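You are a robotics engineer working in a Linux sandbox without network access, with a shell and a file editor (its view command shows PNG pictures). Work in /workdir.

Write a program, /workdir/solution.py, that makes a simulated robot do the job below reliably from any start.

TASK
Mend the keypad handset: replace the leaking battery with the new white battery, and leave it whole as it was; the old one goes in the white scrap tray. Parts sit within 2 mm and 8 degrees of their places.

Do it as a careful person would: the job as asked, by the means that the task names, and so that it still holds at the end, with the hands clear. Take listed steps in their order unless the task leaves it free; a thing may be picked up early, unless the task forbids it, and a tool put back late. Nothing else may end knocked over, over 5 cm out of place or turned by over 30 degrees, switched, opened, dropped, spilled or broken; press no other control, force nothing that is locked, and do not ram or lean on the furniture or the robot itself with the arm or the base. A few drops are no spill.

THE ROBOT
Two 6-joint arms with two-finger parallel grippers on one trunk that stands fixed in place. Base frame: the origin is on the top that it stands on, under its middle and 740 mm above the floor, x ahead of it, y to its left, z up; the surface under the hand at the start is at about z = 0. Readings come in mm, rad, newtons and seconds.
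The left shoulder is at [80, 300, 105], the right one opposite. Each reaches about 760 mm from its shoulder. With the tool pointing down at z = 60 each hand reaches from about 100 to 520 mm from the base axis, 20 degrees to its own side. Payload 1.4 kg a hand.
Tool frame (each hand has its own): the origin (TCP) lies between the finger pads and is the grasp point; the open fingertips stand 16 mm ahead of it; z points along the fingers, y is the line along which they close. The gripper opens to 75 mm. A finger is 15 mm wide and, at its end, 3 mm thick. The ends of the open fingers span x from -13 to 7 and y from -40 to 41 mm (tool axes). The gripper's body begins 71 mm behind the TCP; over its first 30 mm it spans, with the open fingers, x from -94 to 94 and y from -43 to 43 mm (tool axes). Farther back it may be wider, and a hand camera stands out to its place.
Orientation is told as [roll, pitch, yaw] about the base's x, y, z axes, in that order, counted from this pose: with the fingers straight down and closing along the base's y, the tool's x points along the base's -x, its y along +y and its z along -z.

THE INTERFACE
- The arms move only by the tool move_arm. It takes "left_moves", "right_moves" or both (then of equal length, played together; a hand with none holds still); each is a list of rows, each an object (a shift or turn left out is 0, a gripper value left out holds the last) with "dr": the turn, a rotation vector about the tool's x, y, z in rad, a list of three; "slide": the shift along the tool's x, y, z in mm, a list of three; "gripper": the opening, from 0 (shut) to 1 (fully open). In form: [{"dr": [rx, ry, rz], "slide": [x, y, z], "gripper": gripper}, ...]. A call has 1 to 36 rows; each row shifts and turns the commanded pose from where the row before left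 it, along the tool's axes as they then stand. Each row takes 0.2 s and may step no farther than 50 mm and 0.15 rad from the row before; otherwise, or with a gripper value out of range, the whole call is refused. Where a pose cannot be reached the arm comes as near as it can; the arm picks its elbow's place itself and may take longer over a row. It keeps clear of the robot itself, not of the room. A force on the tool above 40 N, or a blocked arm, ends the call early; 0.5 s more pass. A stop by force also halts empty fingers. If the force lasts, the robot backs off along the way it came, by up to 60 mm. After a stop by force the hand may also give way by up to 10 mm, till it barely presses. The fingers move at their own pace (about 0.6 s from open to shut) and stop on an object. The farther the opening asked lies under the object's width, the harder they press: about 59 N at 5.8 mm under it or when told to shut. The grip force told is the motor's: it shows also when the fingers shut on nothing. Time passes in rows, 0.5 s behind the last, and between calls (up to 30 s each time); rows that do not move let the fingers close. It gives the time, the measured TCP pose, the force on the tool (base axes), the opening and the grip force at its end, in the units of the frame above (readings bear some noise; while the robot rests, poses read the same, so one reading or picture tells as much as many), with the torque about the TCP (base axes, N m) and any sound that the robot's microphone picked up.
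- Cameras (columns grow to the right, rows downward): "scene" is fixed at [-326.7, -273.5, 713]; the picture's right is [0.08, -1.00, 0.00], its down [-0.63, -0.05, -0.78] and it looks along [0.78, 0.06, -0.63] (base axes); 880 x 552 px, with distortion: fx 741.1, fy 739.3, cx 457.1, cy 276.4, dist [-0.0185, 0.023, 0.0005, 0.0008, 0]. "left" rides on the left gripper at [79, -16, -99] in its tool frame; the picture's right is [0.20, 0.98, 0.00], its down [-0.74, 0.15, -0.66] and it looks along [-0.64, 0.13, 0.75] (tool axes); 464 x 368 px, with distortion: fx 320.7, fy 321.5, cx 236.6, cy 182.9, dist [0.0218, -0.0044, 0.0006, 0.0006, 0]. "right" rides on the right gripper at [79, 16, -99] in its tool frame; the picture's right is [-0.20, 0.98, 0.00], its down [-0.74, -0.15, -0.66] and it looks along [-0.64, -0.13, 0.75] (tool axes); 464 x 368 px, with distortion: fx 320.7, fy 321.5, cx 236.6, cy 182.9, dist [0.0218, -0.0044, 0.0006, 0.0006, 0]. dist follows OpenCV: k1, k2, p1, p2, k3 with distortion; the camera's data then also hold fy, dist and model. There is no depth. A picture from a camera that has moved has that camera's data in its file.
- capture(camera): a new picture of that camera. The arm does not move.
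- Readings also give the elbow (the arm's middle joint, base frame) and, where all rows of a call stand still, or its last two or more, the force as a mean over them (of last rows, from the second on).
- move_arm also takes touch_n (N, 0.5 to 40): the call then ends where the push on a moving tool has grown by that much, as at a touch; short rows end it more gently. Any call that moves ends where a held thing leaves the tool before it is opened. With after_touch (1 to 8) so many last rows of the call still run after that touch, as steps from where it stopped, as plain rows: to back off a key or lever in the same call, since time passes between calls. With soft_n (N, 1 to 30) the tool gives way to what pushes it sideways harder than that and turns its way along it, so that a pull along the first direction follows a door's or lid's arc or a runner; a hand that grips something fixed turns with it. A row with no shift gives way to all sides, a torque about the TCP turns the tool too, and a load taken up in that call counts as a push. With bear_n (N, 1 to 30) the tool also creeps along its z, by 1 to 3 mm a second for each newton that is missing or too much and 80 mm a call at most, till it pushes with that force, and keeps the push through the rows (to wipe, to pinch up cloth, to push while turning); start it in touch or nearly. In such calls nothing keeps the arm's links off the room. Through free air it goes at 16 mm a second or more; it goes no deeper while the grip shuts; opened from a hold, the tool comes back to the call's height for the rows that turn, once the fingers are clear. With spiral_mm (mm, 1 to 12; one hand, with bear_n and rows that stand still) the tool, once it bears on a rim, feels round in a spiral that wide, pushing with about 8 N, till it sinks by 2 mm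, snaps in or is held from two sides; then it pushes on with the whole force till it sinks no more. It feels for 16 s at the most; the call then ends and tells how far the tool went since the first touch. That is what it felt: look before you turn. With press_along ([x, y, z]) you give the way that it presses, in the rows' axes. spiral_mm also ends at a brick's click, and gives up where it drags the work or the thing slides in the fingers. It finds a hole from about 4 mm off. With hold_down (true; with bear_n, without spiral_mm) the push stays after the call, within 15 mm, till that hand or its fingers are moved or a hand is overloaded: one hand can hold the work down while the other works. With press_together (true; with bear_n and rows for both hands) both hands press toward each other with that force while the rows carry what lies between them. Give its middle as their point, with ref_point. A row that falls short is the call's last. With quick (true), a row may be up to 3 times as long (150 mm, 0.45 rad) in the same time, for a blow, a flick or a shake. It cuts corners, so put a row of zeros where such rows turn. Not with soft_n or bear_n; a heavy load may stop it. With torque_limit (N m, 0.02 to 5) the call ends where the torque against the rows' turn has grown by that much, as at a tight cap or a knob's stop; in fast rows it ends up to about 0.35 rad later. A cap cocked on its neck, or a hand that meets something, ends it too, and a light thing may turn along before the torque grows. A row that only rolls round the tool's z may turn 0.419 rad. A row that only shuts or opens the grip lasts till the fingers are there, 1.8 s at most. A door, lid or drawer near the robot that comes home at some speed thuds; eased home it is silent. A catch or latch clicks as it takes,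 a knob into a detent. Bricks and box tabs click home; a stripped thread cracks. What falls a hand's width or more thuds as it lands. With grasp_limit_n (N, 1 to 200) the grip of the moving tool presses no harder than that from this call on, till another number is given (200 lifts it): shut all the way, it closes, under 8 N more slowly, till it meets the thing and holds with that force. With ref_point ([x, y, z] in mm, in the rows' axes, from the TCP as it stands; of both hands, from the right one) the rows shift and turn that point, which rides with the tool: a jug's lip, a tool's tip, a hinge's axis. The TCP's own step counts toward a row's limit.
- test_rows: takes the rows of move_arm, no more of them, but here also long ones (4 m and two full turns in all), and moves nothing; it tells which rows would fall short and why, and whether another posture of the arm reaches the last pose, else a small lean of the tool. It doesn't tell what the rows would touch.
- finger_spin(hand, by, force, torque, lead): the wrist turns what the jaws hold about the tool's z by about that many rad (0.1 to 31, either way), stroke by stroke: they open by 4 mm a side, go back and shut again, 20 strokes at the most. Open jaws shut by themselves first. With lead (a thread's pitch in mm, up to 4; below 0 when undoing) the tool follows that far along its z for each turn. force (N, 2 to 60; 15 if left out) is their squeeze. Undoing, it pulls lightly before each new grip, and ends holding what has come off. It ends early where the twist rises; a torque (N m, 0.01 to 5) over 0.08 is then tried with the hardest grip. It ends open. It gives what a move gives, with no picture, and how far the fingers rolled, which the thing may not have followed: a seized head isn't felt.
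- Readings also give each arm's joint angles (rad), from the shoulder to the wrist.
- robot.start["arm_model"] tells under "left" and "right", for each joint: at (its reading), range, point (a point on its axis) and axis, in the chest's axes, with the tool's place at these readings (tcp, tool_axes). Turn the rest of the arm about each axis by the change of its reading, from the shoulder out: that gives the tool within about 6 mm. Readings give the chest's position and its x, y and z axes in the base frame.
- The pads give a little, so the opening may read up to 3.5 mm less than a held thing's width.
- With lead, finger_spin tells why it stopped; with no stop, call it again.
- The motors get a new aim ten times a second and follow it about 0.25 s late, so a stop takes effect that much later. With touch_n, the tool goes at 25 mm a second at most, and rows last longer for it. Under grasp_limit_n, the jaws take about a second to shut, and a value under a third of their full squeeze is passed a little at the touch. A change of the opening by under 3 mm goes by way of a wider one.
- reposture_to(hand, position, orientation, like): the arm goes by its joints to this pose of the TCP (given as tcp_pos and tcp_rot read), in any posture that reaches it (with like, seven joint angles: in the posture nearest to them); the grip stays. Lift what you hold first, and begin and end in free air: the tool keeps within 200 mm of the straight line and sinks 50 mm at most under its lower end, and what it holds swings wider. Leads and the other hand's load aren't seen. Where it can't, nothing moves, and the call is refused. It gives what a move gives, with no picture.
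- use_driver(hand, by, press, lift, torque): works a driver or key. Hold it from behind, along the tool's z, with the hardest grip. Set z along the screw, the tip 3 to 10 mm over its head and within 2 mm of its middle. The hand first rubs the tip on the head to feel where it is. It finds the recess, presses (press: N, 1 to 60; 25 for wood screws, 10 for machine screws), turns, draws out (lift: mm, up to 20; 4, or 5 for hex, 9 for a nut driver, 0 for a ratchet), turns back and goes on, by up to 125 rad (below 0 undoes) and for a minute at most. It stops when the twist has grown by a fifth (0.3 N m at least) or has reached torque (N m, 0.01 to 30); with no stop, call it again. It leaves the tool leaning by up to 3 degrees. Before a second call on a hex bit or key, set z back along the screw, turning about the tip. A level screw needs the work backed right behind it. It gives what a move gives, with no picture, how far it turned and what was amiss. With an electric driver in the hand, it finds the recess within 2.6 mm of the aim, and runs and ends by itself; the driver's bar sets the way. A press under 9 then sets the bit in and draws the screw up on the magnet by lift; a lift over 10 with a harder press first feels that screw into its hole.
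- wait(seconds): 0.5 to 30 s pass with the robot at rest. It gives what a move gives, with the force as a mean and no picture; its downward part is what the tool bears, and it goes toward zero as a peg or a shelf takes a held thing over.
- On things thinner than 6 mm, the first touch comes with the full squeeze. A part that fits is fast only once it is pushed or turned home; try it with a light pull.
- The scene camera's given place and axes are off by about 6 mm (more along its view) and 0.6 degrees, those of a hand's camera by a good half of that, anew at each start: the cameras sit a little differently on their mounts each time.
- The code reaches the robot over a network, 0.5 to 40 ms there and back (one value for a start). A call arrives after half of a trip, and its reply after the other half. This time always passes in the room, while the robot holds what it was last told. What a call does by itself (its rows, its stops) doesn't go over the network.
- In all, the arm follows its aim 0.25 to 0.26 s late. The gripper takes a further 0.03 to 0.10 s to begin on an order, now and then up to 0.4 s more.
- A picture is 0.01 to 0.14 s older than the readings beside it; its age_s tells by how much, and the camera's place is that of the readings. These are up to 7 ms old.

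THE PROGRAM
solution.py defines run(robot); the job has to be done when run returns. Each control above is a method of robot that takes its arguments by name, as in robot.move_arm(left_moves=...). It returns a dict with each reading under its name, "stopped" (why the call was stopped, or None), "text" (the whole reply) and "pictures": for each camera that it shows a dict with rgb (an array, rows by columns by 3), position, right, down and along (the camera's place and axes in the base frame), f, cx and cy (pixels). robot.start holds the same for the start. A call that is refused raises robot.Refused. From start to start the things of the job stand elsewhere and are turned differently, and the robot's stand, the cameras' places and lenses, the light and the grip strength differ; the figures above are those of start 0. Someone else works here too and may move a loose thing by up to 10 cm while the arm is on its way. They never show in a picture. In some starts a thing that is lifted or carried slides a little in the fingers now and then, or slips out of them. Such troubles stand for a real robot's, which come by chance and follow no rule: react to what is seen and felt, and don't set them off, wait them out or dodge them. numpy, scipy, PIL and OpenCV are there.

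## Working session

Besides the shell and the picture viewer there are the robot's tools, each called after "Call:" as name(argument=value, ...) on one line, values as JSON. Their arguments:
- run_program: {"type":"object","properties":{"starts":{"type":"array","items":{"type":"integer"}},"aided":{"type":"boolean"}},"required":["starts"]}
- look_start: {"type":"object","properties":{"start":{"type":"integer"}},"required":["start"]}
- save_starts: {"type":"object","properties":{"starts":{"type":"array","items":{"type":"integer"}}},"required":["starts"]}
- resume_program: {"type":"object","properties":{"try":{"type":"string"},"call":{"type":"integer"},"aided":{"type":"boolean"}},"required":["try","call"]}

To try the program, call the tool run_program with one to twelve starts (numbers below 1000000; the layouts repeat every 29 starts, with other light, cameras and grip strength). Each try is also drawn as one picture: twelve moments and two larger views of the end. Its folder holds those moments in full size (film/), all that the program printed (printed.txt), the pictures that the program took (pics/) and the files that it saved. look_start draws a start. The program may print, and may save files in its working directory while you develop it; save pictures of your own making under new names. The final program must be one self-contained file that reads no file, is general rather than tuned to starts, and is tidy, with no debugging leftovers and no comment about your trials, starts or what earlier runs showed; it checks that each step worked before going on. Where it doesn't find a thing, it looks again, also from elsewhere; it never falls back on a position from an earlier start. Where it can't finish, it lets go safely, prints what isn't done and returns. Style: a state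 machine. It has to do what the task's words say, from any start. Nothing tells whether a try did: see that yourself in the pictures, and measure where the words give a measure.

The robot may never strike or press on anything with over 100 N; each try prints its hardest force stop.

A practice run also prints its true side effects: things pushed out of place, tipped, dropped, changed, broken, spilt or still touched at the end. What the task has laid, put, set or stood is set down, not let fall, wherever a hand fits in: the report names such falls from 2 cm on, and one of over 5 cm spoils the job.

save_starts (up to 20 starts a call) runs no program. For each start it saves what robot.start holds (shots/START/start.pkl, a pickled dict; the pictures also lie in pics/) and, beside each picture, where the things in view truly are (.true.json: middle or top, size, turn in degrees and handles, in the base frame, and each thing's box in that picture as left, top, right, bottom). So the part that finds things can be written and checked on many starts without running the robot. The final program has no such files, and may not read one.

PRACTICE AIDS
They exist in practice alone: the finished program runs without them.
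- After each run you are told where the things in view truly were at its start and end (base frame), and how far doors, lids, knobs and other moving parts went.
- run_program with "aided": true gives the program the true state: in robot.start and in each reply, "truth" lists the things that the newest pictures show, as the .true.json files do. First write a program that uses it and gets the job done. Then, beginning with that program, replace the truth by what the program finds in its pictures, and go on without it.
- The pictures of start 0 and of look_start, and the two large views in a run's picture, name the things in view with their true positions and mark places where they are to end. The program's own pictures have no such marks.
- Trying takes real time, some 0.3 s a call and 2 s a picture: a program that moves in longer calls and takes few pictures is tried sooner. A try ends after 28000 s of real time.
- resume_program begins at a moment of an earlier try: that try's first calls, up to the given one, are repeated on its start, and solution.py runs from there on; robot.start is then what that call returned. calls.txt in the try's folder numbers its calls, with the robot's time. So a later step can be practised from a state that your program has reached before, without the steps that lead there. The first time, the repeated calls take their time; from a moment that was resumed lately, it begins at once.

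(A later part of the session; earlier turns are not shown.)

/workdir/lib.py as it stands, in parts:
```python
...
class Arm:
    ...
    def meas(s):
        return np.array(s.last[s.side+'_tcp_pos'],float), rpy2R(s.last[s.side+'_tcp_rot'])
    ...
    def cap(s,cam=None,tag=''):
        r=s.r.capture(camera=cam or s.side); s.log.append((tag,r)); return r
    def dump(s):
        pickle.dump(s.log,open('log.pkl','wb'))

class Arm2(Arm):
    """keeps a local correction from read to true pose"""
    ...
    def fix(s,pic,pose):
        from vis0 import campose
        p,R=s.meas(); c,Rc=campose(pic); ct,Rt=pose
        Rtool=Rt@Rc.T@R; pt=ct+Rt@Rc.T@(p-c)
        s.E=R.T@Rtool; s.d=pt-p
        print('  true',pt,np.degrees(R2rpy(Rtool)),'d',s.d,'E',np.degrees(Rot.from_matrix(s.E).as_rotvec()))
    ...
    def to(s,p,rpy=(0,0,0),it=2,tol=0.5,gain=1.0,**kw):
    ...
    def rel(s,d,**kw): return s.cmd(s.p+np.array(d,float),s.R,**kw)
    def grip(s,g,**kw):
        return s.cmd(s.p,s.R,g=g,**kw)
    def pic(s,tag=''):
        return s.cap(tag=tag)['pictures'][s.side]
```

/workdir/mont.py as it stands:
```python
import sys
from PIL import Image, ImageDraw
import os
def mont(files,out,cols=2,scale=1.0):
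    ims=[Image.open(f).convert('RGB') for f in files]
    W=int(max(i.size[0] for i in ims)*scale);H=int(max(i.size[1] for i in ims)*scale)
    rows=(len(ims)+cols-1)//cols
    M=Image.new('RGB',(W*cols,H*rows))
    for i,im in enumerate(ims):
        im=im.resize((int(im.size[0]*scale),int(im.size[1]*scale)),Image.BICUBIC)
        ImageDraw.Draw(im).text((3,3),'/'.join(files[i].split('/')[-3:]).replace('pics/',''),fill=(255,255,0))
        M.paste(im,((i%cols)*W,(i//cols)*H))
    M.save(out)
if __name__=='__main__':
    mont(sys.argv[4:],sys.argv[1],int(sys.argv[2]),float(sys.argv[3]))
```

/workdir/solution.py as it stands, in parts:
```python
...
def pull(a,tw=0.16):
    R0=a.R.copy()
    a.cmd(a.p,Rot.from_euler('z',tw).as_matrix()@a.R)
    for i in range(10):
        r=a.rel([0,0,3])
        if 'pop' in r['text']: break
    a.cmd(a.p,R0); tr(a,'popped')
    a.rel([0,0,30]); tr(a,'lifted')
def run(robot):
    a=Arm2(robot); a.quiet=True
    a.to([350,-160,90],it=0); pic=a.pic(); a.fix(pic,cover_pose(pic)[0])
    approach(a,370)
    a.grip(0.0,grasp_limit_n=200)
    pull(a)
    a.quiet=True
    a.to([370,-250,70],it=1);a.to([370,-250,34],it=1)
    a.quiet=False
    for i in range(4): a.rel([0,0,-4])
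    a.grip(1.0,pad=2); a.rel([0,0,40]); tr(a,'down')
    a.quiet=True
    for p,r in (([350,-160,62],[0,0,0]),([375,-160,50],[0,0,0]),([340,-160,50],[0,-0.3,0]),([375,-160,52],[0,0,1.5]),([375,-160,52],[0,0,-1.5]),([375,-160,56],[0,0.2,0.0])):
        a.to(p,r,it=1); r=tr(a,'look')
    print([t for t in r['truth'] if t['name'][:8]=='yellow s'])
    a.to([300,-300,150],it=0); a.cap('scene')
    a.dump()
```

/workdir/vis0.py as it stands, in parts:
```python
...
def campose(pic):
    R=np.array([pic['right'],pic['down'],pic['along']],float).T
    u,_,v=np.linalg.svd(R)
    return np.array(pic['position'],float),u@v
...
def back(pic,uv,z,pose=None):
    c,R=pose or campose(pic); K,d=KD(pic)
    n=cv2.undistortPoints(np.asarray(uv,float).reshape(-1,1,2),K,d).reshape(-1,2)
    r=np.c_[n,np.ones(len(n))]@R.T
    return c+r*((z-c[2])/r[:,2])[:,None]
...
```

Call:
run_program(starts=[2], aided=true)

```text
start 2: the program ran to its end; ended at 46 s after 53 calls; force stops 0; side effects: kp body was pushed out of place; picture: runs/009_start2/film.png
truly, at the start (base frame, mm): new white battery middle [220.0, -240.0, 19.0], turned 0.0 degrees; green battery cover middle [375.0, -160.0, 23.0], turned 0.0 degrees; scrap top [510.0, -160.0, 13.0], turned 0.0 degrees; battery change leaflet middle [404.0, 148.0, 133.0], turned 0.0 degrees; red work board middle [360.0, -180.0, 8.0], turned 0.0 degrees; keypad handset middle [360.0, -160.0, 19.0], turned 0.0 degrees; white scrap tray middle [510.0, -160.0, 19.0], turned 0.0 degrees; yellow polishing cloth middle [789.0, 108.0, 16.0]
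truly, at the end (base frame, mm): new white battery middle [220.0, -240.0, 19.0], turned 0.0 degrees; green battery cover middle [374.0, -248.0, 23.0], turned 0.0 degrees; scrap top [510.0, -160.0, 13.0], turned 0.0 degrees; keypad handset middle [360.0, -248.0, 19.0], turned 0.0 degrees; battery change leaflet middle [404.0, 148.0, 133.0], turned 0.0 degrees; red work board middle [360.0, -180.0, 8.0], turned 0.0 degrees; white scrap tray middle [510.0, -160.0, 19.0], turned 0.0 degrees; yellow polishing cloth middle [789.0, 108.0, 16.0]
.017] F [1.8, 0.8, 2.2] T [-0.04, -0.03, 0.03] gap 49.3 57.7
 t 11.4 cmd [ 364.3 -159.5   33.4] pos [363.0, -155.8, 34.2] [0.049, -0.019, 0.047] F [-5.8, -0.3, -0.2] T [-0.03, -0.13, -1.13] gap 49.3 57.5
 t 12.1 cmd [ 364.3 -159.5   36.4] pos [363.0, -155.8, 34.6] [0.049, -0.019, 0.049] F [-2.0, 0.1, -0.1] T [0.04, -0.04, -1.05] gap 49.3 57.7
   >> heard: pop
 t 12.8 cmd [ 364.3 -159.5   39.4] pos [362.9, -156.2, 34.8] [0.049, -0.017, 0.06] F [-3.7, -0.6, -2.2] T [-0.07, -0.01, -0.84] gap 49.0 57.9
 t 13.7 cmd [ 364.3 -159.5   39.4] pos [363.8, -156.5, 34.8] [0.042, -0.021, 0.023] F [3.1, 1.5, -0.4] T [0.06, 0.05, 0.06] gap 49.0 57.8
popped [('green ba', [375.0, -161.0, 24.0], 0.0, 0), ('keypad h', [360.0, -160.0, 19.0], 0.0, 0)]
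   >> heard: snap
 t 14.7 cmd [ 364.3 -159.5   69.4] pos [363.5, -158.0, 59.8] [0.037, -0.007, 0.021] F [-0.8, -0.8, -3.4] T [0.1, -0.07, 0.05] gap 49.0 57.7
lifted [('green ba', [374.0, -161.0, 48.0], 0.0, 1), ('keypad h', [359.0, -161.0, 44.0], 0.0, 1)]
 t 19.0 cmd [ 364.9 -249.    28.4] pos [366.6, -247.7, 33.3] [0.034, -0.032, 0.016] F [0.5, 1.3, 1.4] T [-0.07, 0.08, -0.02] gap 49.0 57.6
 t 19.7 cmd [ 364.9 -249.    24.4] pos [366.7, -247.7, 33.0] [0.034, -0.032, 0.016] F [2.0, 0.1, 4.2] T [-0.15, 0.3, 0.0] gap 49.0 57.9
 t 20.4 cmd [ 364.9 -249.    20.4] pos [366.7, -247.9, 32.4] [0.034, -0.032, 0.016] F [3.0, 1.8, 7.7] T [-0.24, 0.35, -0.05] gap 49.0 58.0
 t 21.1 cmd [ 364.9 -249.    16.4] pos [366.6, -247.7, 32.1] [0.034, -0.032, 0.014] F [1.3, 1.1, 10.2] T [-0.21, 0.21, -0.02] gap 49.0 57.8
 t 22.9 cmd [ 364.9 -249.    16.4] pos [365.4, -247.6, 33.3] [0.033, -0.028, 0.016] F [-1.9, 0.3, 0.6] T [-0.02, 0.02, 0.0] gap 75.3 0.1
 t 23.8 cmd [ 364.9 -249.    56.4] pos [363.8, -248.3, 50.1] [0.031, -0.003, 0.014] F [2.3, 0.6, -2.0] T [0.0, -0.06, -0.05] gap 75.3 0.0
down [('green ba', [374.0, -248.0, 23.0], 0.0, 0), ('keypad h', [360.0, -248.0, 19.0], 0.0, 0)]
look [('green ba', [374.0, -248.0, 23.0], 0.0, 0), ('keypad h', [360.0, -248.0, 19.0], 0.0, 0)]
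look [('green ba', [374.0, -248.0, 23.0], 0.0, 0), ('keypad h', [360.0, -248.0, 19.0], 0.0, 0)]
look [('green ba', [374.0, -248.0, 23.0], 0.0, 0), ('keypad h', [360.0, -248.0, 19.0], 0.0, 0)]
look [('green ba', [374.0, -248.0, 23.0], 0.0, 0), ('keypad h', [360.0, -248.0, 19.0], 0.0, 0)]
look [('green ba', [374.0, -248.0, 23.0], 0.0, 0), ('keypad h', [360.0, -248.0, 19.0], 0.0, 0)]
look [('green ba', [374.0, -248.0, 23.0], 0.0, 0), ('keypad h', [360.0, -248.0, 19.0], 0.0, 0)]
[]
```

```bash
cd /workdir && R=$(ls -d runs/* | tail -1); head -14 $R/printed.txt; python3 mont.py v/m.png 3 1.4 $(ls $R/pics/*right.png | tail -6)
```

```text
  true [ 352.733 -162.148   82.974] [-1.952  3.798 -0.783] d [ 3.933 -2.548 -4.626] E [2.021 2.439 0.973]
  true [ 354.975 -161.097   61.471] [ 0.128 -0.602 -0.511] d [ 3.475 -3.497 -5.229] E [1.79  2.247 0.951]
  true [ 371.473 -158.196   50.714] [-0.204 -0.533  0.183] d [ 3.573 -2.096 -4.886] E [2.118 1.917 0.933]
 t 10.5 cmd [ 364.3 -159.5   33.4] pos [364.5, -156.9, 34.1] [0.045, -0.024, 0.017] F [1.8, 0.8, 2.2] T [-0.04, -0.03, 0.03] gap 49.3 57.7
 t 11.4 cmd [ 364.3 -159.5   33.4] pos [363.0, -155.8, 34.2] [0.049, -0.019, 0.047] F [-5.8, -0.3, -0.2] T [-0.03, -0.13, -1.13] gap 49.3 57.5
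 t 12.1 cmd [ 364.3 -159.5   36.4] pos [363.0, -155.8, 34.6] [0.049, -0.019, 0.049] F [-2.0, 0.1, -0.1] T [0.04, -0.04, -1.05] gap 49.3 57.7
   >> heard: pop
 t 12.8 cmd [ 364.3 -159.5   39.4] pos [362.9, -156.2, 34.8] [0.049, -0.017, 0.06] F [-3.7, -0.6, -2.2] T [-0.07, -0.01, -0.84] gap 49.0 57.9
 t 13.7 cmd [ 364.3 -159.5   39.4] pos [363.8, -156.5, 34.8] [0.042, -0.021, 0.023] F [3.1, 1.5, -0.4] T [0.06, 0.05, 0.06] gap 49.0 57.8
popped [('green ba', [375.0, -161.0, 24.0], 0.0, 0), ('keypad h', [360.0, -160.0, 19.0], 0.0, 0)]
   >> heard: snap
 t 14.7 cmd [ 364.3 -159.5   69.4] pos [363.5, -158.0, 59.8] [0.037, -0.007, 0.021] F [-0.8, -0.8, -3.4] T [0.1, -0.07, 0.05] gap 49.0 57.7
lifted [('green ba', [374.0, -161.0, 48.0], 0.0, 1), ('keypad h', [359.0, -161.0, 44.0], 0.0, 1)]
 t 19.0 cmd [ 364.9 -249.    28.4] pos [366.6, -247.7, 33.3] [0.034, -0.032, 0.016] F [0.5, 1.3, 1.4] T [-0.07, 0.08, -0.02] gap 49.0 57.6
```

View /workdir/v/m.png

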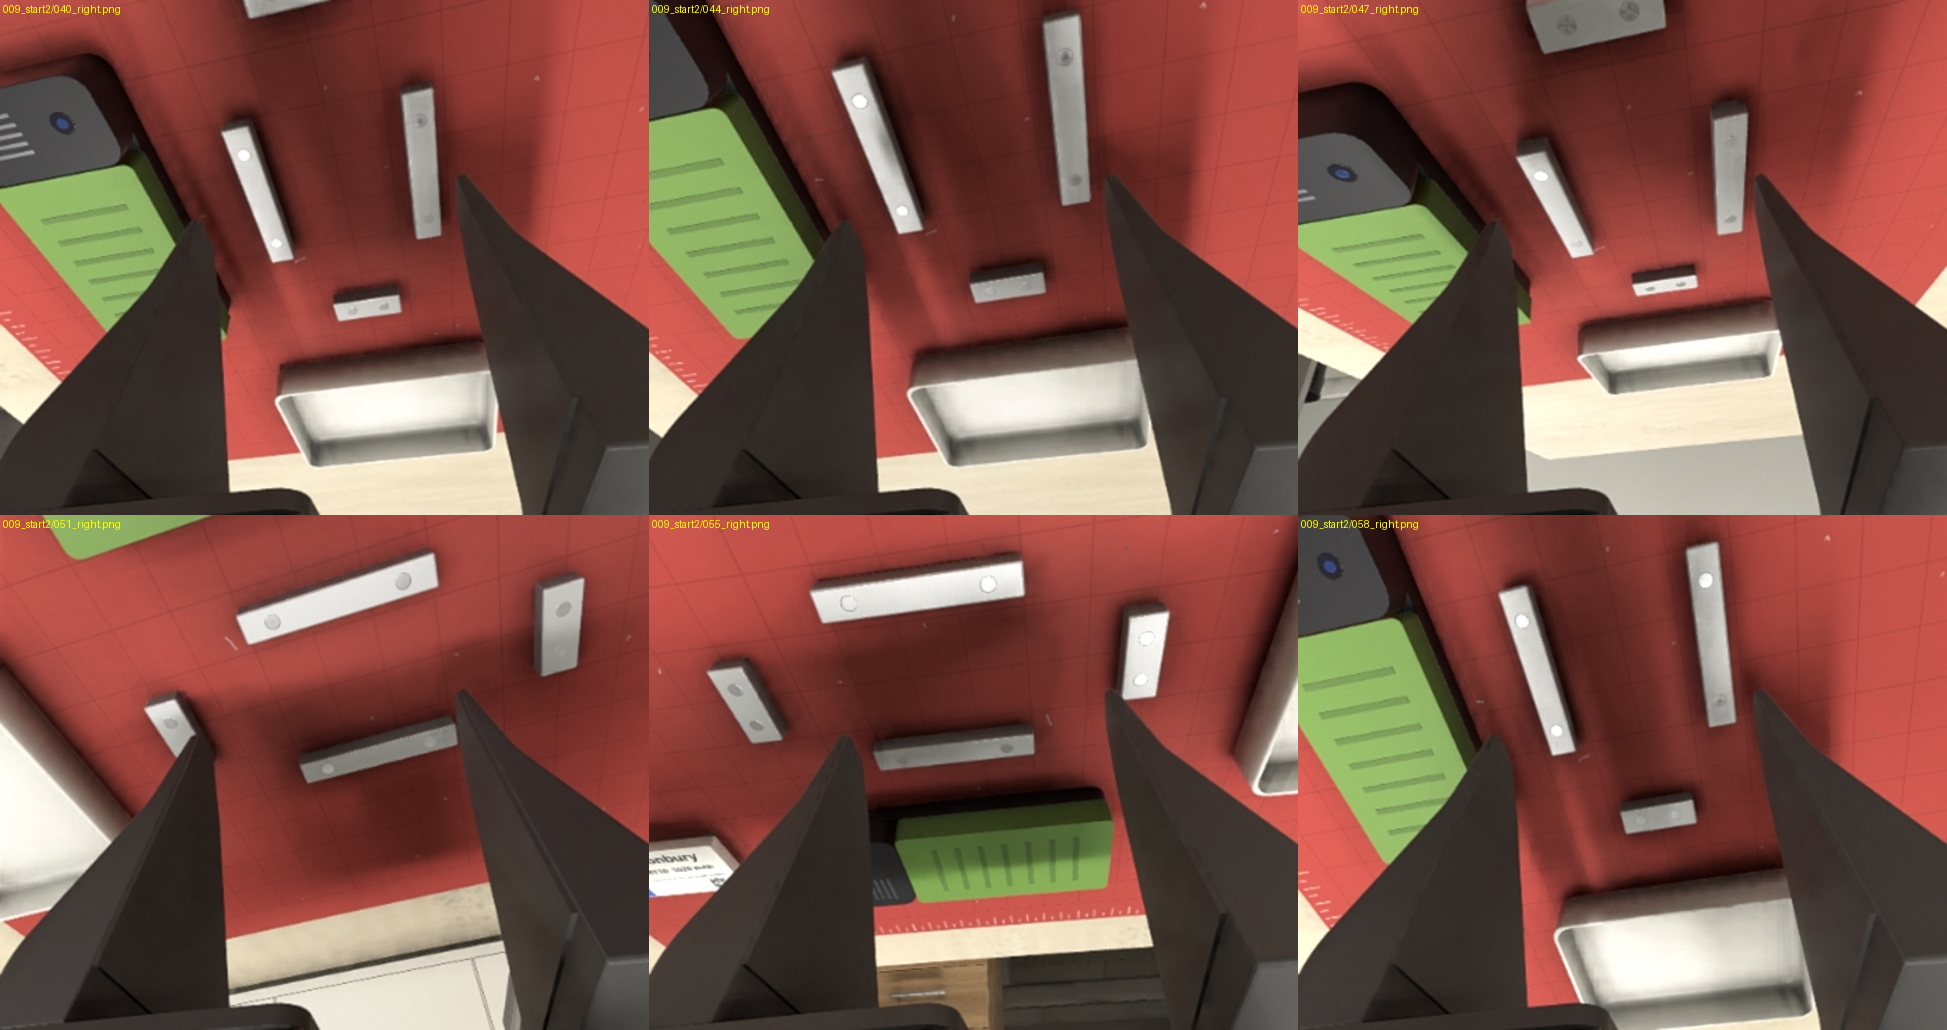

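```bash
cd /workdir && python3 - <<'EOF'
s=open('solution.py').read()
s=s.replace("""    for i in range(10):
        r=a.rel([0,0,3])
        if 'pop' in r['text']: break
""","""    z0=a.meas()[0][2]
    for i in range(12):
        r=a.rel([0,0,3])
        if a.meas()[0][2]>z0+3: break
""").replace("tw=0.16","tw=0.13").replace("[370,-250,34]","[370,-250,28]")
open('solution.py','w').write(s)
EOF
```

```text
(no output)
```

Call:
run_program(starts=[2], aided=true)

```text
start 2: the program ran to its end; ended at 49 s after 57 calls; force stops 0; side effects: none; picture: runs/010_start2/film.png
truly, at the start (base frame, mm): new white battery middle [220.0, -240.0, 19.0], turned 0.0 degrees; green battery cover middle [375.0, -160.0, 23.0], turned 0.0 degrees; scrap top [510.0, -160.0, 13.0], turned 0.0 degrees; battery change leaflet middle [404.0, 148.0, 133.0], turned 0.0 degrees; red work board middle [360.0, -180.0, 8.0], turned 0.0 degrees; keypad handset middle [360.0, -160.0, 19.0], turned 0.0 degrees; white scrap tray middle [510.0, -160.0, 19.0], turned 0.0 degrees; yellow polishing cloth middle [789.0, 108.0, 16.0]
truly, at the end (base frame, mm): new white battery middle [220.0, -240.0, 19.0], turned 0.0 degrees; yellow sealing lid middle [374.0, -160.0, 25.0], turned 1.0 degrees; green battery cover middle [373.0, -249.0, 15.0], turned 0.0 degrees; scrap top [510.0, -160.0, 13.0], turned 0.0 degrees; battery change leaflet middle [404.0, 148.0, 133.0], turned 0.0 degrees; red work board middle [360.0, -180.0, 8.0], turned 0.0 degrees; keypad handset middle [360.0, -160.0, 19.0], turned 1.0 degrees; white scrap tray middle [510.0, -160.0, 19.0], turned 0.0 degrees; yellow polishing cloth middle [789.0, 108.0, 16.0]
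.052] F [-4.3, 0.0, -3.6] T [0.02, -0.09, -0.71] gap 48.8 57.7
 t 16.9 cmd [ 366.1 -160.2   48.1] pos [365.2, -157.7, 42.7] [0.038, -0.017, 0.019] F [1.9, -0.4, -1.9] T [0.04, -0.06, 0.05] gap 48.8 57.8
popped [('green ba', [374.0, -160.0, 30.0], 1.0, 1), ('keypad h', [360.0, -160.0, 19.0], 1.0, 0)]
 t 17.8 cmd [ 366.1 -160.2   78.1] pos [364.9, -157.8, 71.0] [0.033, -0.01, 0.019] F [-1.5, -1.5, -1.6] T [0.05, -0.06, 0.03] gap 48.8 58.0
lifted [('green ba', [374.0, -161.0, 58.0], 1.0, 1), ('keypad h', [360.0, -160.0, 19.0], 1.0, 0)]
 t 22.1 cmd [ 365.7 -250.1   23.1] pos [367.0, -248.5, 28.4] [0.032, -0.031, 0.012] F [0.5, 0.0, 0.8] T [0.01, 0.05, 0.03] gap 48.8 58.2
 t 22.8 cmd [ 365.7 -250.1   19.1] pos [367.3, -248.6, 25.9] [0.032, -0.031, 0.012] F [0.3, 1.5, 3.6] T [-0.08, -0.13, -0.02] gap 48.8 58.0
 t 23.5 cmd [ 365.7 -250.1   15.1] pos [367.4, -248.5, 25.6] [0.032, -0.031, 0.012] F [1.8, 0.0, 6.6] T [-0.1, -0.23, -0.01] gap 48.8 58.0
 t 24.2 cmd [ 365.7 -250.1   11.1] pos [367.5, -248.8, 25.2] [0.032, -0.031, 0.012] F [0.9, 0.9, 9.6] T [-0.18, -0.11, 0.0] gap 48.8 57.9
 t 26.0 cmd [ 365.7 -250.1   11.1] pos [365.9, -248.8, 26.5] [0.029, -0.026, 0.012] F [-0.8, 0.2, -0.2] T [0.0, 0.03, 0.03] gap 74.8 0.2
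 t 26.9 cmd [ 365.7 -250.1   51.1] pos [362.5, -249.7, 43.0] [0.026, 0.002, 0.011] F [-1.8, 0.4, -2.1] T [-0.01, -0.09, 0.01] gap 74.8 0.2
down [('yellow s', [374.0, -160.0, 25.0], 1.0, 0), ('green ba', [373.0, -249.0, 15.0], 0.0, 0), ('keypad h', [360.0, -160.0, 19.0], 1.0, 0)]
look [('yellow s', [374.0, -160.0, 25.0], 1.0, 0), ('green ba', [373.0, -249.0, 15.0], 0.0, 0), ('keypad h', [360.0, -160.0, 19.0], 1.0, 0)]
look [('yellow s', [374.0, -160.0, 25.0], 1.0, 0), ('green ba', [373.0, -249.0, 15.0], 0.0, 0), ('keypad h', [360.0, -160.0, 19.0], 1.0, 0)]
look [('yellow s', [374.0, -160.0, 25.0], 1.0, 0), ('green ba', [373.0, -249.0, 15.0], 0.0, 0), ('keypad h', [360.0, -160.0, 19.0], 1.0, 0)]
look [('yellow s', [374.0, -160.0, 25.0], 1.0, 0), ('green ba', [373.0, -249.0, 15.0], 0.0, 0), ('keypad h', [360.0, -160.0, 19.0], 1.0, 0)]
look [('yellow s', [374.0, -160.0, 25.0], 1.0, 0), ('green ba', [373.0, -249.0, 15.0], 0.0, 0), ('keypad h', [360.0, -160.0, 19.0], 1.0, 0)]
look [('yellow s', [374.0, -160.0, 25.0], 1.0, 0), ('green ba', [373.0, -249.0, 15.0], 0.0, 0), ('keypad h', [360.0, -160.0, 19.0], 1.0, 0)]
[{'name': 'yellow sealing lid', 'centre': [374.0, -160.0, 25.0], 'size': [64.0, 42.0, 4.0], 'yaw': 1.0, 'tilt': 0, 'foot_top_z': [23.0, 27.0]}]
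```

```bash
cd /workdir && R=$(ls -d runs/* | tail -1); head -18 $R/printed.txt | tail -15; python3 mont.py v/m.png 3 1.4 $(ls $R/pics/*right.png | tail -6)
```

```text
 t 11.5 cmd [ 366.1 -160.2   33.1] pos [366.4, -156.5, 35.6] [0.044, -0.031, 0.009] F [1.5, 1.2, 0.9] T [-0.04, 0.07, 0.02] gap 48.8 57.6
 t 12.4 cmd [ 366.1 -160.2   33.1] pos [365.4, -155.2, 35.7] [0.047, -0.031, 0.037] F [0.2, 0.8, 1.0] T [-0.05, 0.08, -0.89] gap 48.8 58.0
 t 13.1 cmd [ 366.1 -160.2   36.1] pos [365.1, -155.5, 36.0] [0.046, -0.03, 0.037] F [-2.1, 0.3, 0.0] T [-0.04, 0.01, -0.81] gap 48.8 58.0
 t 13.8 cmd [ 366.1 -160.2   39.1] pos [364.7, -155.8, 36.2] [0.045, -0.028, 0.038] F [-4.3, -0.5, -2.7] T [0.04, -0.06, -0.8] gap 48.8 58.1
   >> heard: pop
 t 14.6 cmd [ 366.1 -160.2   42.1] pos [364.7, -156.0, 37.1] [0.046, -0.026, 0.05] F [-4.6, -0.9, -2.6] T [0.03, -0.07, -0.64] gap 48.8 57.9
 t 15.2 cmd [ 366.1 -160.2   45.1] pos [364.8, -156.2, 38.3] [0.046, -0.026, 0.05] F [-4.4, -0.1, -4.4] T [0.02, -0.07, -0.71] gap 48.8 57.8
 t 15.9 cmd [ 366.1 -160.2   48.1] pos [364.7, -156.3, 39.3] [0.046, -0.025, 0.052] F [-4.3, 0.0, -3.6] T [0.02, -0.09, -0.71] gap 48.8 57.7
 t 16.9 cmd [ 366.1 -160.2   48.1] pos [365.2, -157.7, 42.7] [0.038, -0.017, 0.019] F [1.9, -0.4, -1.9] T [0.04, -0.06, 0.05] gap 48.8 57.8
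popped [('green ba', [374.0, -160.0, 30.0], 1.0, 1), ('keypad h', [360.0, -160.0, 19.0], 1.0, 0)]
 t 17.8 cmd [ 366.1 -160.2   78.1] pos [364.9, -157.8, 71.0] [0.033, -0.01, 0.019] F [-1.5, -1.5, -1.6] T [0.05, -0.06, 0.03] gap 48.8 58.0
lifted [('green ba', [374.0, -161.0, 58.0], 1.0, 1), ('keypad h', [360.0, -160.0, 19.0], 1.0, 0)]
 t 22.1 cmd [ 365.7 -250.1   23.1] pos [367.0, -248.5, 28.4] [0.032, -0.031, 0.012] F [0.5, 0.0, 0.8] T [0.01, 0.05, 0.03] gap 48.8 58.2
 t 22.8 cmd [ 365.7 -250.1   19.1] pos [367.3, -248.6, 25.9] [0.032, -0.031, 0.012] F [0.3, 1.5, 3.6] T [-0.08, -0.13, -0.02] gap 48.8 58.0
 t 23.5 cmd [ 365.7 -250.1   15.1] pos [367.4, -248.5, 25.6] [0.032, -0.031, 0.012] F [1.8, 0.0, 6.6] T [-0.1, -0.23, -0.01] gap 48.8 58.0
```

View /workdir/v/m.png

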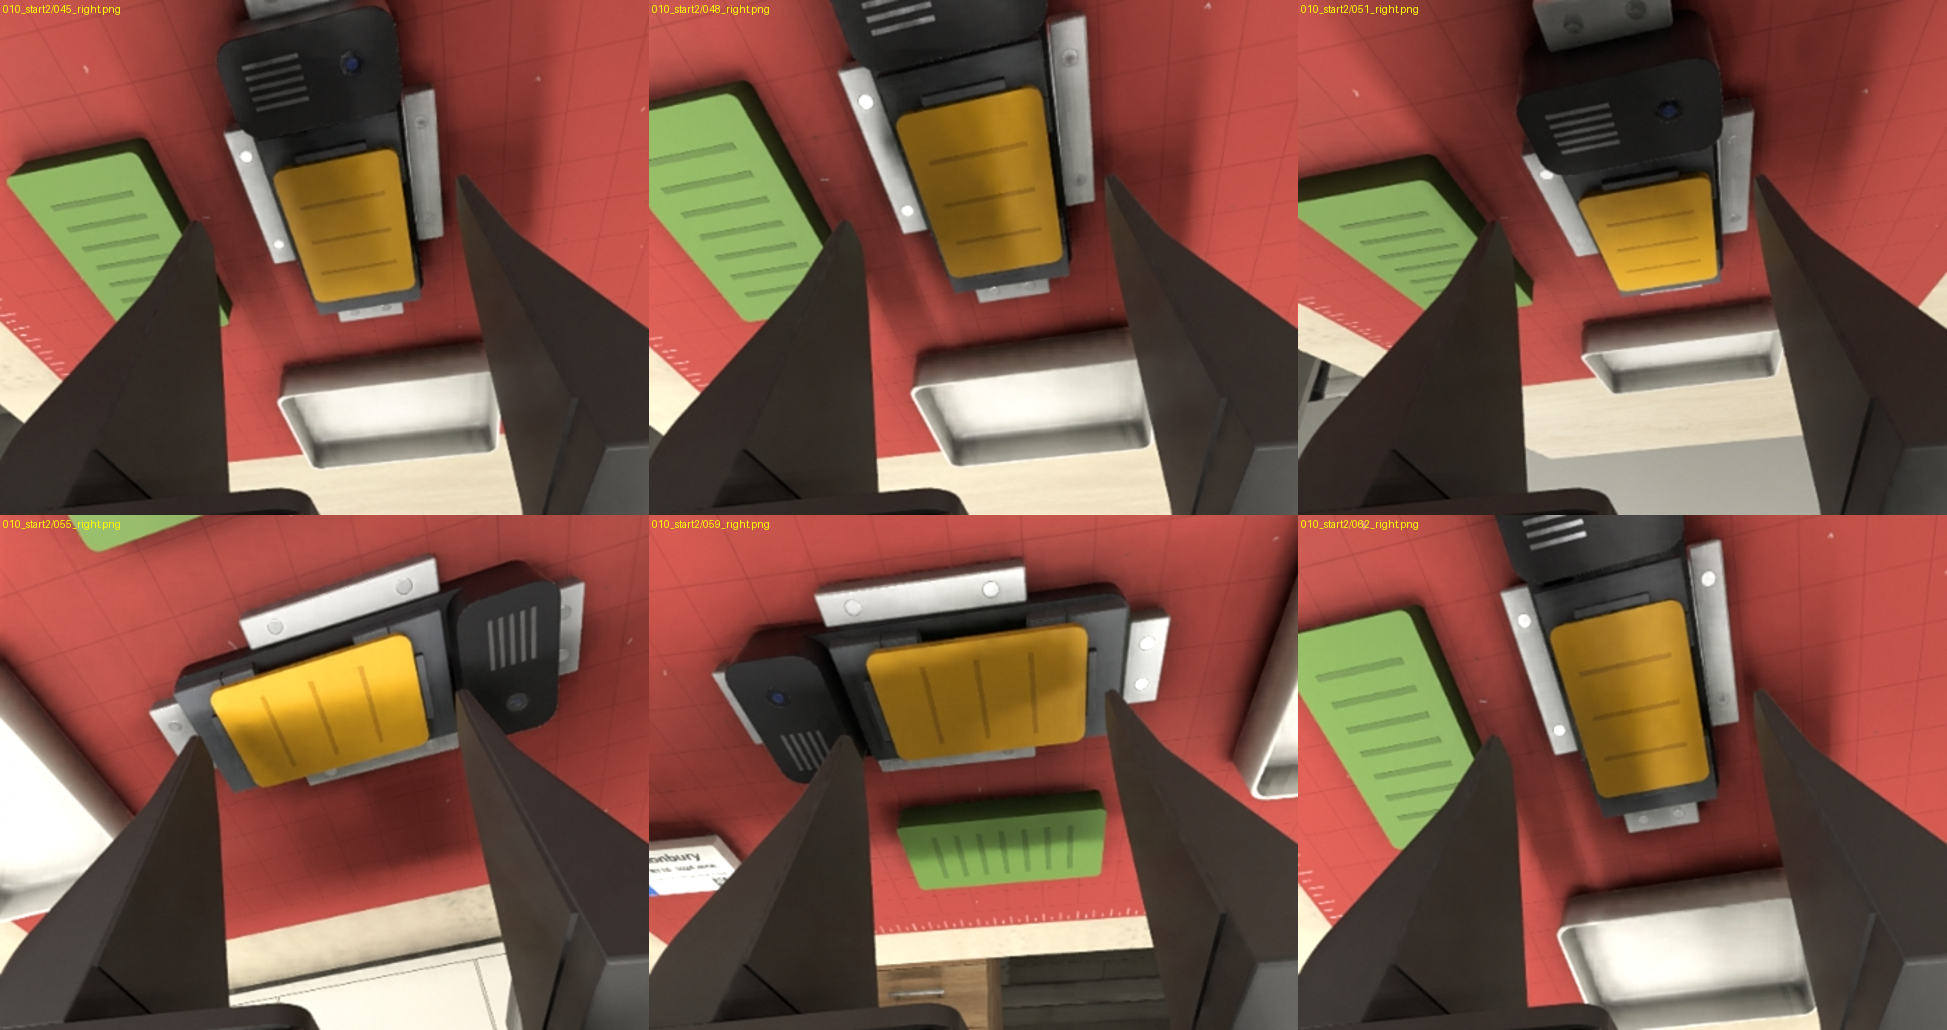

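```bash
cd /workdir && cat >> vis0.py <<'EOF'
def yellowness(rgb):
    f=rgb.astype(np.float32); return np.minimum((f[...,1]-f[...,2])/(f.max(2)+10),(f[...,0]-f[...,1])/(f.max(2)+10)*3+0.15)
def rect_pose(pic,m,ctr,half,rad,tilt0=None):
    m=m.astype(np.uint8)
    n,lab,st,_=cv2.connectedComponentsWithStats(m); k=1+np.argmax(st[1:,4])
    cn=max(cv2.findContours((lab==k).astype(np.uint8),cv2.RETR_EXTERNAL,cv2.CHAIN_APPROX_NONE)[0],key=len).reshape(-1,2).astype(float)
    H,W=m.shape
    cn=cn[(cn[:,0]>1)&(cn[:,1]>1)&(cn[:,0]<W-2)&(cn[:,1]<H-2)]
    c0,R0=campose(pic)
    P=back(pic,cn,ctr[2]); 
    x0=np.r_[ctr[0]-(P[:,0].max()+P[:,0].min())/2,ctr[1]-(P[:,1].max()+P[:,1].min())/2,0,0,0,0]
    def pose(x): return c0+x[:3],Rot.from_rotvec(x[3:]).as_matrix()@R0
    def res(x):
        P=back(pic,cn,ctr[2],pose(x))-ctr
        q=np.abs(P[:,:2])-np.array(half)+.2+rad
        return np.linalg.norm(np.maximum(q,0),axis=1)+np.minimum(q.max(1),0)-rad
    s=least_squares(res,x0,loss='soft_l1',f_scale=0.4,x_scale=[1,1,1,.01,.01,.01])
    return pose(s.x),s.x,np.std(s.fun)
def lid_pose(pic): return rect_pose(pic,yellowness(pic['rgb'])>0.28,(374.3,-160,27),(32,21),5)
EOF
cat > solution.py <<'EOF'
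import sys,os
sys.path.insert(0,'/workdir')
from lib import *
from vis0 import *
def tr(a,tag):
    r=a.cap('right'); print(tag,[(t['name'][:8],t['centre'],t['yaw'],t['tilt']) for t in r['truth'] if t['name'][:5] in('keypa','yello','leaki') and 'yaw' in t]); return r
def run(robot):
    a=Arm2(robot); a.quiet=True
    a.d=np.array([3.4,-2,-5.4]); a.E=Rot.from_rotvec(np.radians([2,2,.8])).as_matrix()
    a.to([374,-160,60],it=1,g=0.75)
    a.to([374,-160,50],it=3); pic=a.pic(); a.fix(pic,lid_pose(pic)[0])
    a.to([374,-160,32.5],it=3); tr(a,'at')
    a.quiet=False
    a.grip(0.0,grasp_limit_n=30); tr(a,'grip')
    for i in range(4): a.rel([0,0,4]); 
    r=tr(a,'lift')
    if [t for t in r['truth'] if t['name'][:5]=='keypa'][0]['centre'][2]>20: return
    a.quiet=True
    a.rel([0,0,30]); tr(a,'lift')
    a.to([222,-160,60],it=1); tr(a,'over'); a.to([222,-160,32],it=2); tr(a,'low')
    a.quiet=False
    for i in range(3): a.rel([0,0,-4])
    a.grip(0.8,pad=2); a.rel([0,0,40]); tr(a,'down')
    a.quiet=True
    for p,r in (([350,-160,62],[0,0,0]),([375,-160,50],[0,0,0]),([375,-160,42],[0,0,0]),([375,-160,52],[0,0,1.5]),([375,-160,52],[0,0,-1.5]),([375,-160,46],[0,0.0,-2.3])):
        a.to(p,r,it=1,g=1.0); r=tr(a,'look')
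    print([t for t in r['truth'] if t['name'][:5]=='leaki'])
    a.to([375,-160,52],it=0)
    a.dump()
EOF
```

```text
(no output)
```

Call:
resume_program(try="010_start2", call=56, aided=true)

```text
start 2: the program ran to its end; ended at 61 s after 19 calls; force stops 0; side effects: kp seal is still touched; picture: runs/011_start2/film.png
truly, at the start (base frame, mm): new white battery middle [220.0, -240.0, 19.0], turned 0.0 degrees; green battery cover middle [375.0, -160.0, 23.0], turned 0.0 degrees; scrap top [510.0, -160.0, 13.0], turned 0.0 degrees; battery change leaflet middle [404.0, 148.0, 133.0], turned 0.0 degrees; red work board middle [360.0, -180.0, 8.0], turned 0.0 degrees; keypad handset middle [360.0, -160.0, 19.0], turned 0.0 degrees; white scrap tray middle [510.0, -160.0, 19.0], turned 0.0 degrees; yellow polishing cloth middle [789.0, 108.0, 16.0]
truly, at the end (base frame, mm): new white battery middle [220.0, -240.0, 19.0], turned 0.0 degrees; yellow sealing lid middle [374.0, -160.0, 30.0], turned 0.0 degrees; green battery cover middle [373.0, -249.0, 15.0], turned 0.0 degrees; scrap top [510.0, -160.0, 13.0], turned 0.0 degrees; keypad handset middle [360.0, -160.0, 23.0], turned 0.0 degrees; red work board middle [360.0, -180.0, 8.0], turned 0.0 degrees; white scrap tray middle [510.0, -160.0, 19.0], turned 0.0 degrees; battery change leaflet middle [404.0, 148.0, 133.0], turned 0.0 degrees; yellow polishing cloth middle [789.0, 108.0, 16.0]
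  true [ 375.224 -162.127   43.492] [ 0.041  0.266 -0.875] d [ 6.124 -3.727 -9.408] E [1.755 1.96  1.594]
at [('yellow s', [374.0, -160.0, 25.0], 1.0, 0), ('keypad h', [360.0, -160.0, 19.0], 1.0, 0)]
 t 58.5 cmd [ 375.2 -154.4   38.1] pos [367.9, -156.0, 41.6] [0.033, -0.037, 0.03] F [0.2, 0.1, 1.9] T [-0.02, 0.08, -0.06] gap 40.9 27.9
grip [('yellow s', [374.0, -160.0, 25.0], 0.0, 0), ('keypad h', [360.0, -160.0, 19.0], 0.0, 0)]
 t 59.2 cmd [ 375.2 -154.4   42.1] pos [367.5, -156.3, 41.9] [0.033, -0.035, 0.029] F [-1.1, 0.3, 0.4] T [0.03, -0.03, -0.07] gap 40.9 28.2
 t 59.9 cmd [ 375.2 -154.4   46.1] pos [367.0, -156.5, 42.2] [0.033, -0.033, 0.03] F [-3.6, -1.8, -1.9] T [0.04, -0.03, -0.06] gap 40.9 28.2
 t 60.6 cmd [ 375.2 -154.4   50.1] pos [367.3, -156.5, 45.2] [0.031, -0.031, 0.03] F [-2.9, -0.2, -2.0] T [0.09, -0.06, -0.01] gap 40.9 28.5
 t 61.3 cmd [ 375.2 -154.4   54.1] pos [367.0, -156.5, 47.1] [0.032, -0.03, 0.032] F [-2.4, -0.3, -2.0] T [0.07, -0.1, -0.05] gap 40.9 28.2
lift [('yellow s', [374.0, -160.0, 30.0], 0.0, 0), ('keypad h', [360.0, -160.0, 23.0], 0.0, 0)]
```

```bash
cd /workdir && R=$(ls -d runs/* | tail -1); echo $R; head -14 $R/printed.txt; python3 mont.py v/m.png 3 1.4 $(ls $R/pics/*right.png | tail -9)
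```

```text
runs/011_start2
  true [ 375.224 -162.127   43.492] [ 0.041  0.266 -0.875] d [ 6.124 -3.727 -9.408] E [1.755 1.96  1.594]
at [('yellow s', [374.0, -160.0, 25.0], 1.0, 0), ('keypad h', [360.0, -160.0, 19.0], 1.0, 0)]
 t 58.5 cmd [ 375.2 -154.4   38.1] pos [367.9, -156.0, 41.6] [0.033, -0.037, 0.03] F [0.2, 0.1, 1.9] T [-0.02, 0.08, -0.06] gap 40.9 27.9
grip [('yellow s', [374.0, -160.0, 25.0], 0.0, 0), ('keypad h', [360.0, -160.0, 19.0], 0.0, 0)]
 t 59.2 cmd [ 375.2 -154.4   42.1] pos [367.5, -156.3, 41.9] [0.033, -0.035, 0.029] F [-1.1, 0.3, 0.4] T [0.03, -0.03, -0.07] gap 40.9 28.2
 t 59.9 cmd [ 375.2 -154.4   46.1] pos [367.0, -156.5, 42.2] [0.033, -0.033, 0.03] F [-3.6, -1.8, -1.9] T [0.04, -0.03, -0.06] gap 40.9 28.2
 t 60.6 cmd [ 375.2 -154.4   50.1] pos [367.3, -156.5, 45.2] [0.031, -0.031, 0.03] F [-2.9, -0.2, -2.0] T [0.09, -0.06, -0.01] gap 40.9 28.5
 t 61.3 cmd [ 375.2 -154.4   54.1] pos [367.0, -156.5, 47.1] [0.032, -0.03, 0.032] F [-2.4, -0.3, -2.0] T [0.07, -0.1, -0.05] gap 40.9 28.2
lift [('yellow s', [374.0, -160.0, 30.0], 0.0, 0), ('keypad h', [360.0, -160.0, 23.0], 0.0, 0)]
```

View /workdir/v/m.png

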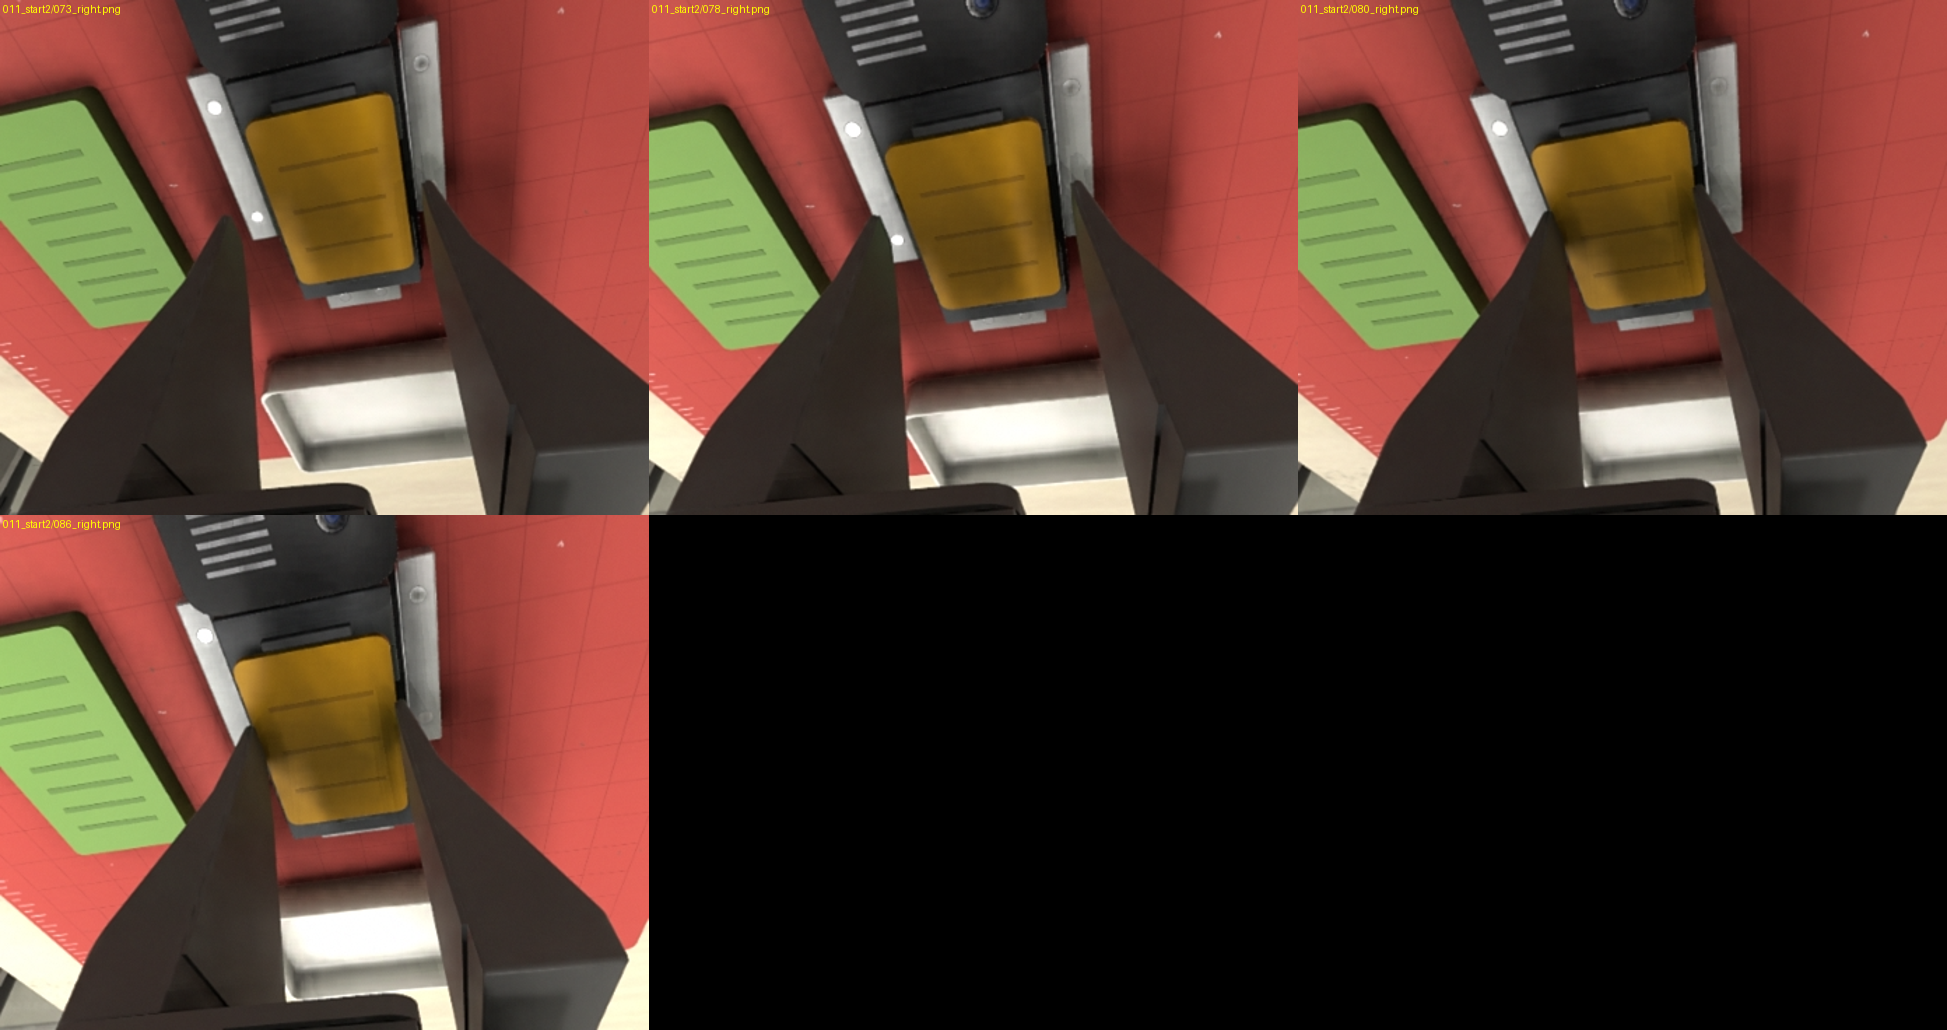

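```bash
cd /workdir && python3 - <<'EOF'
s=open('solution.py').read()
s=s.replace("a.to([374,-160,50],it=3); pic=a.pic(); a.fix(pic,lid_pose(pic)[0])\n    a.to([374,-160,32.5],it=3)","a.to([374,-160,50],it=3)\n    a.to([374,-160,30.5],it=3)")
s=s.replace("grasp_limit_n=30","grasp_limit_n=200")
s=s.replace("    for i in range(4): a.rel([0,0,4]); \n","""    R0=a.R.copy(); z0=a.meas()[0][2]
    a.cmd(a.p,Rot.from_euler('z',0.11).as_matrix()@a.R)
    for i in range(10):
        r=a.rel([0,0,3])
        if a.meas()[0][2]>z0+3: break
    a.cmd(a.p,R0)
""")
s=s.replace("[222,-160,32]","[222,-160,28]")
open('solution.py','w').write(s)
EOF
```

```text
(no output)
```

Call:
resume_program(try="010_start2", call=56, aided=true)

```text
start 2: the program ran to its end; ended at 92 s after 52 calls; force stops 0; side effects: none; picture: runs/012_start2/film.png
truly, at the start (base frame, mm): new white battery middle [220.0, -240.0, 19.0], turned 0.0 degrees; green battery cover middle [375.0, -160.0, 23.0], turned 0.0 degrees; scrap top [510.0, -160.0, 13.0], turned 0.0 degrees; battery change leaflet middle [404.0, 148.0, 133.0], turned 0.0 degrees; red work board middle [360.0, -180.0, 8.0], turned 0.0 degrees; keypad handset middle [360.0, -160.0, 19.0], turned 0.0 degrees; white scrap tray middle [510.0, -160.0, 19.0], turned 0.0 degrees; yellow polishing cloth middle [789.0, 108.0, 16.0]
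truly, at the end (base frame, mm): new white battery middle [220.0, -240.0, 19.0], turned 0.0 degrees; yellow sealing lid middle [226.0, -162.0, 18.0], turned 0.0 degrees; green battery cover middle [373.0, -249.0, 15.0], turned 0.0 degrees; leaking battery middle [374.0, -161.0, 20.0], turned 0.0 degrees; scrap top [510.0, -160.0, 13.0], turned 0.0 degrees; keypad handset middle [360.0, -160.0, 19.0], turned 0.0 degrees; red work board middle [360.0, -180.0, 8.0], turned 0.0 degrees; white scrap tray middle [510.0, -160.0, 19.0], turned 0.0 degrees; battery change leaflet middle [404.0, 148.0, 133.0], turned 0.0 degrees; yellow polishing cloth middle [789.0, 108.0, 16.0]
, 0), ('keypad h', [360.0, -160.0, 19.0], 0.0, 0)]
 t 67.7 cmd [ 229.1 -152.7   29.5] pos [219.0, -157.1, 30.1] [0.037, -0.035, 0.013] F [-1.3, -0.9, 0.3] T [0.0, 0.06, -0.03] gap 41.0 57.7
 t 68.4 cmd [ 229.1 -152.7   25.5] pos [220.9, -155.3, 28.8] [0.04, -0.042, 0.014] F [0.6, 0.3, 1.2] T [-0.04, 0.05, 0.03] gap 41.0 57.8
 t 69.1 cmd [ 229.1 -152.7   21.5] pos [221.2, -155.7, 28.4] [0.04, -0.042, 0.012] F [0.3, 0.3, 5.2] T [-0.04, 0.14, -0.01] gap 41.0 58.5
 t 70.4 cmd [ 229.1 -152.7   21.5] pos [221.7, -155.2, 27.1] [0.042, -0.045, 0.011] F [-0.3, 0.4, 5.5] T [-0.21, 0.01, -0.02] gap 60.0 0.1
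 t 71.3 cmd [ 229.1 -152.7   61.5] pos [221.0, -156.0, 58.8] [0.033, -0.031, 0.012] F [0.4, 0.9, -3.0] T [0.07, -0.07, 0.06] gap 60.0 0.0
down [('yellow s', [226.0, -162.0, 18.0], 0.0, 0), ('leaking ', [374.0, -161.0, 20.0], 0.0, 0), ('keypad h', [360.0, -160.0, 19.0], 0.0, 0)]
look [('yellow s', [226.0, -162.0, 18.0], 0.0, 0), ('leaking ', [374.0, -161.0, 20.0], 0.0, 0), ('keypad h', [360.0, -160.0, 19.0], 0.0, 0)]
look [('yellow s', [226.0, -162.0, 18.0], 0.0, 0), ('leaking ', [374.0, -161.0, 20.0], 0.0, 0), ('keypad h', [360.0, -160.0, 19.0], 0.0, 0)]
look [('yellow s', [226.0, -162.0, 18.0], 0.0, 0), ('leaking ', [374.0, -161.0, 20.0], 0.0, 0), ('keypad h', [360.0, -160.0, 19.0], 0.0, 0)]
look [('yellow s', [226.0, -162.0, 18.0], 0.0, 0), ('leaking ', [374.0, -161.0, 20.0], 0.0, 0), ('keypad h', [360.0, -160.0, 19.0], 0.0, 0)]
look [('yellow s', [226.0, -162.0, 18.0], 0.0, 0), ('leaking ', [374.0, -161.0, 20.0], 0.0, 0), ('keypad h', [360.0, -160.0, 19.0], 0.0, 0)]
   !! None ['right hand out of reach, approached as far as the arm can: row 3 (row 3: joint 6 at its end (1 is at the shoulder); short by 1.0 mm and 0.122 rad)']
   >> right hand out of reach, approached as far as the arm can: row 3 (row 3: joint 6 at its end (1 is at the shoulder); short by 1.0 mm and 0.122 rad)
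   !! None ['right hand out of reach, approached as far as the arm can: row 1 (row 1: joint 6 at its end (1 is at the shoulder); short by 2.0 mm and 0.105 rad)']
   >> right hand out of reach, approached as far as the arm can: row 1 (row 1: joint 6 at its end (1 is at the shoulder); short by 2.0 mm and 0.105 rad)
look [('yellow s', [226.0, -162.0, 18.0], 0.0, 0), ('leaking ', [374.0, -161.0, 20.0], 0.0, 0), ('keypad h', [360.0, -160.0, 19.0], 0.0, 0)]
[{'name': 'leaking battery', 'centre': [374.0, -161.0, 20.0], 'size': [53.0, 34.0, 6.0], 'yaw': 0.0, 'tilt': 0, 'foot_top_z': [17.0, 23.0]}]
```

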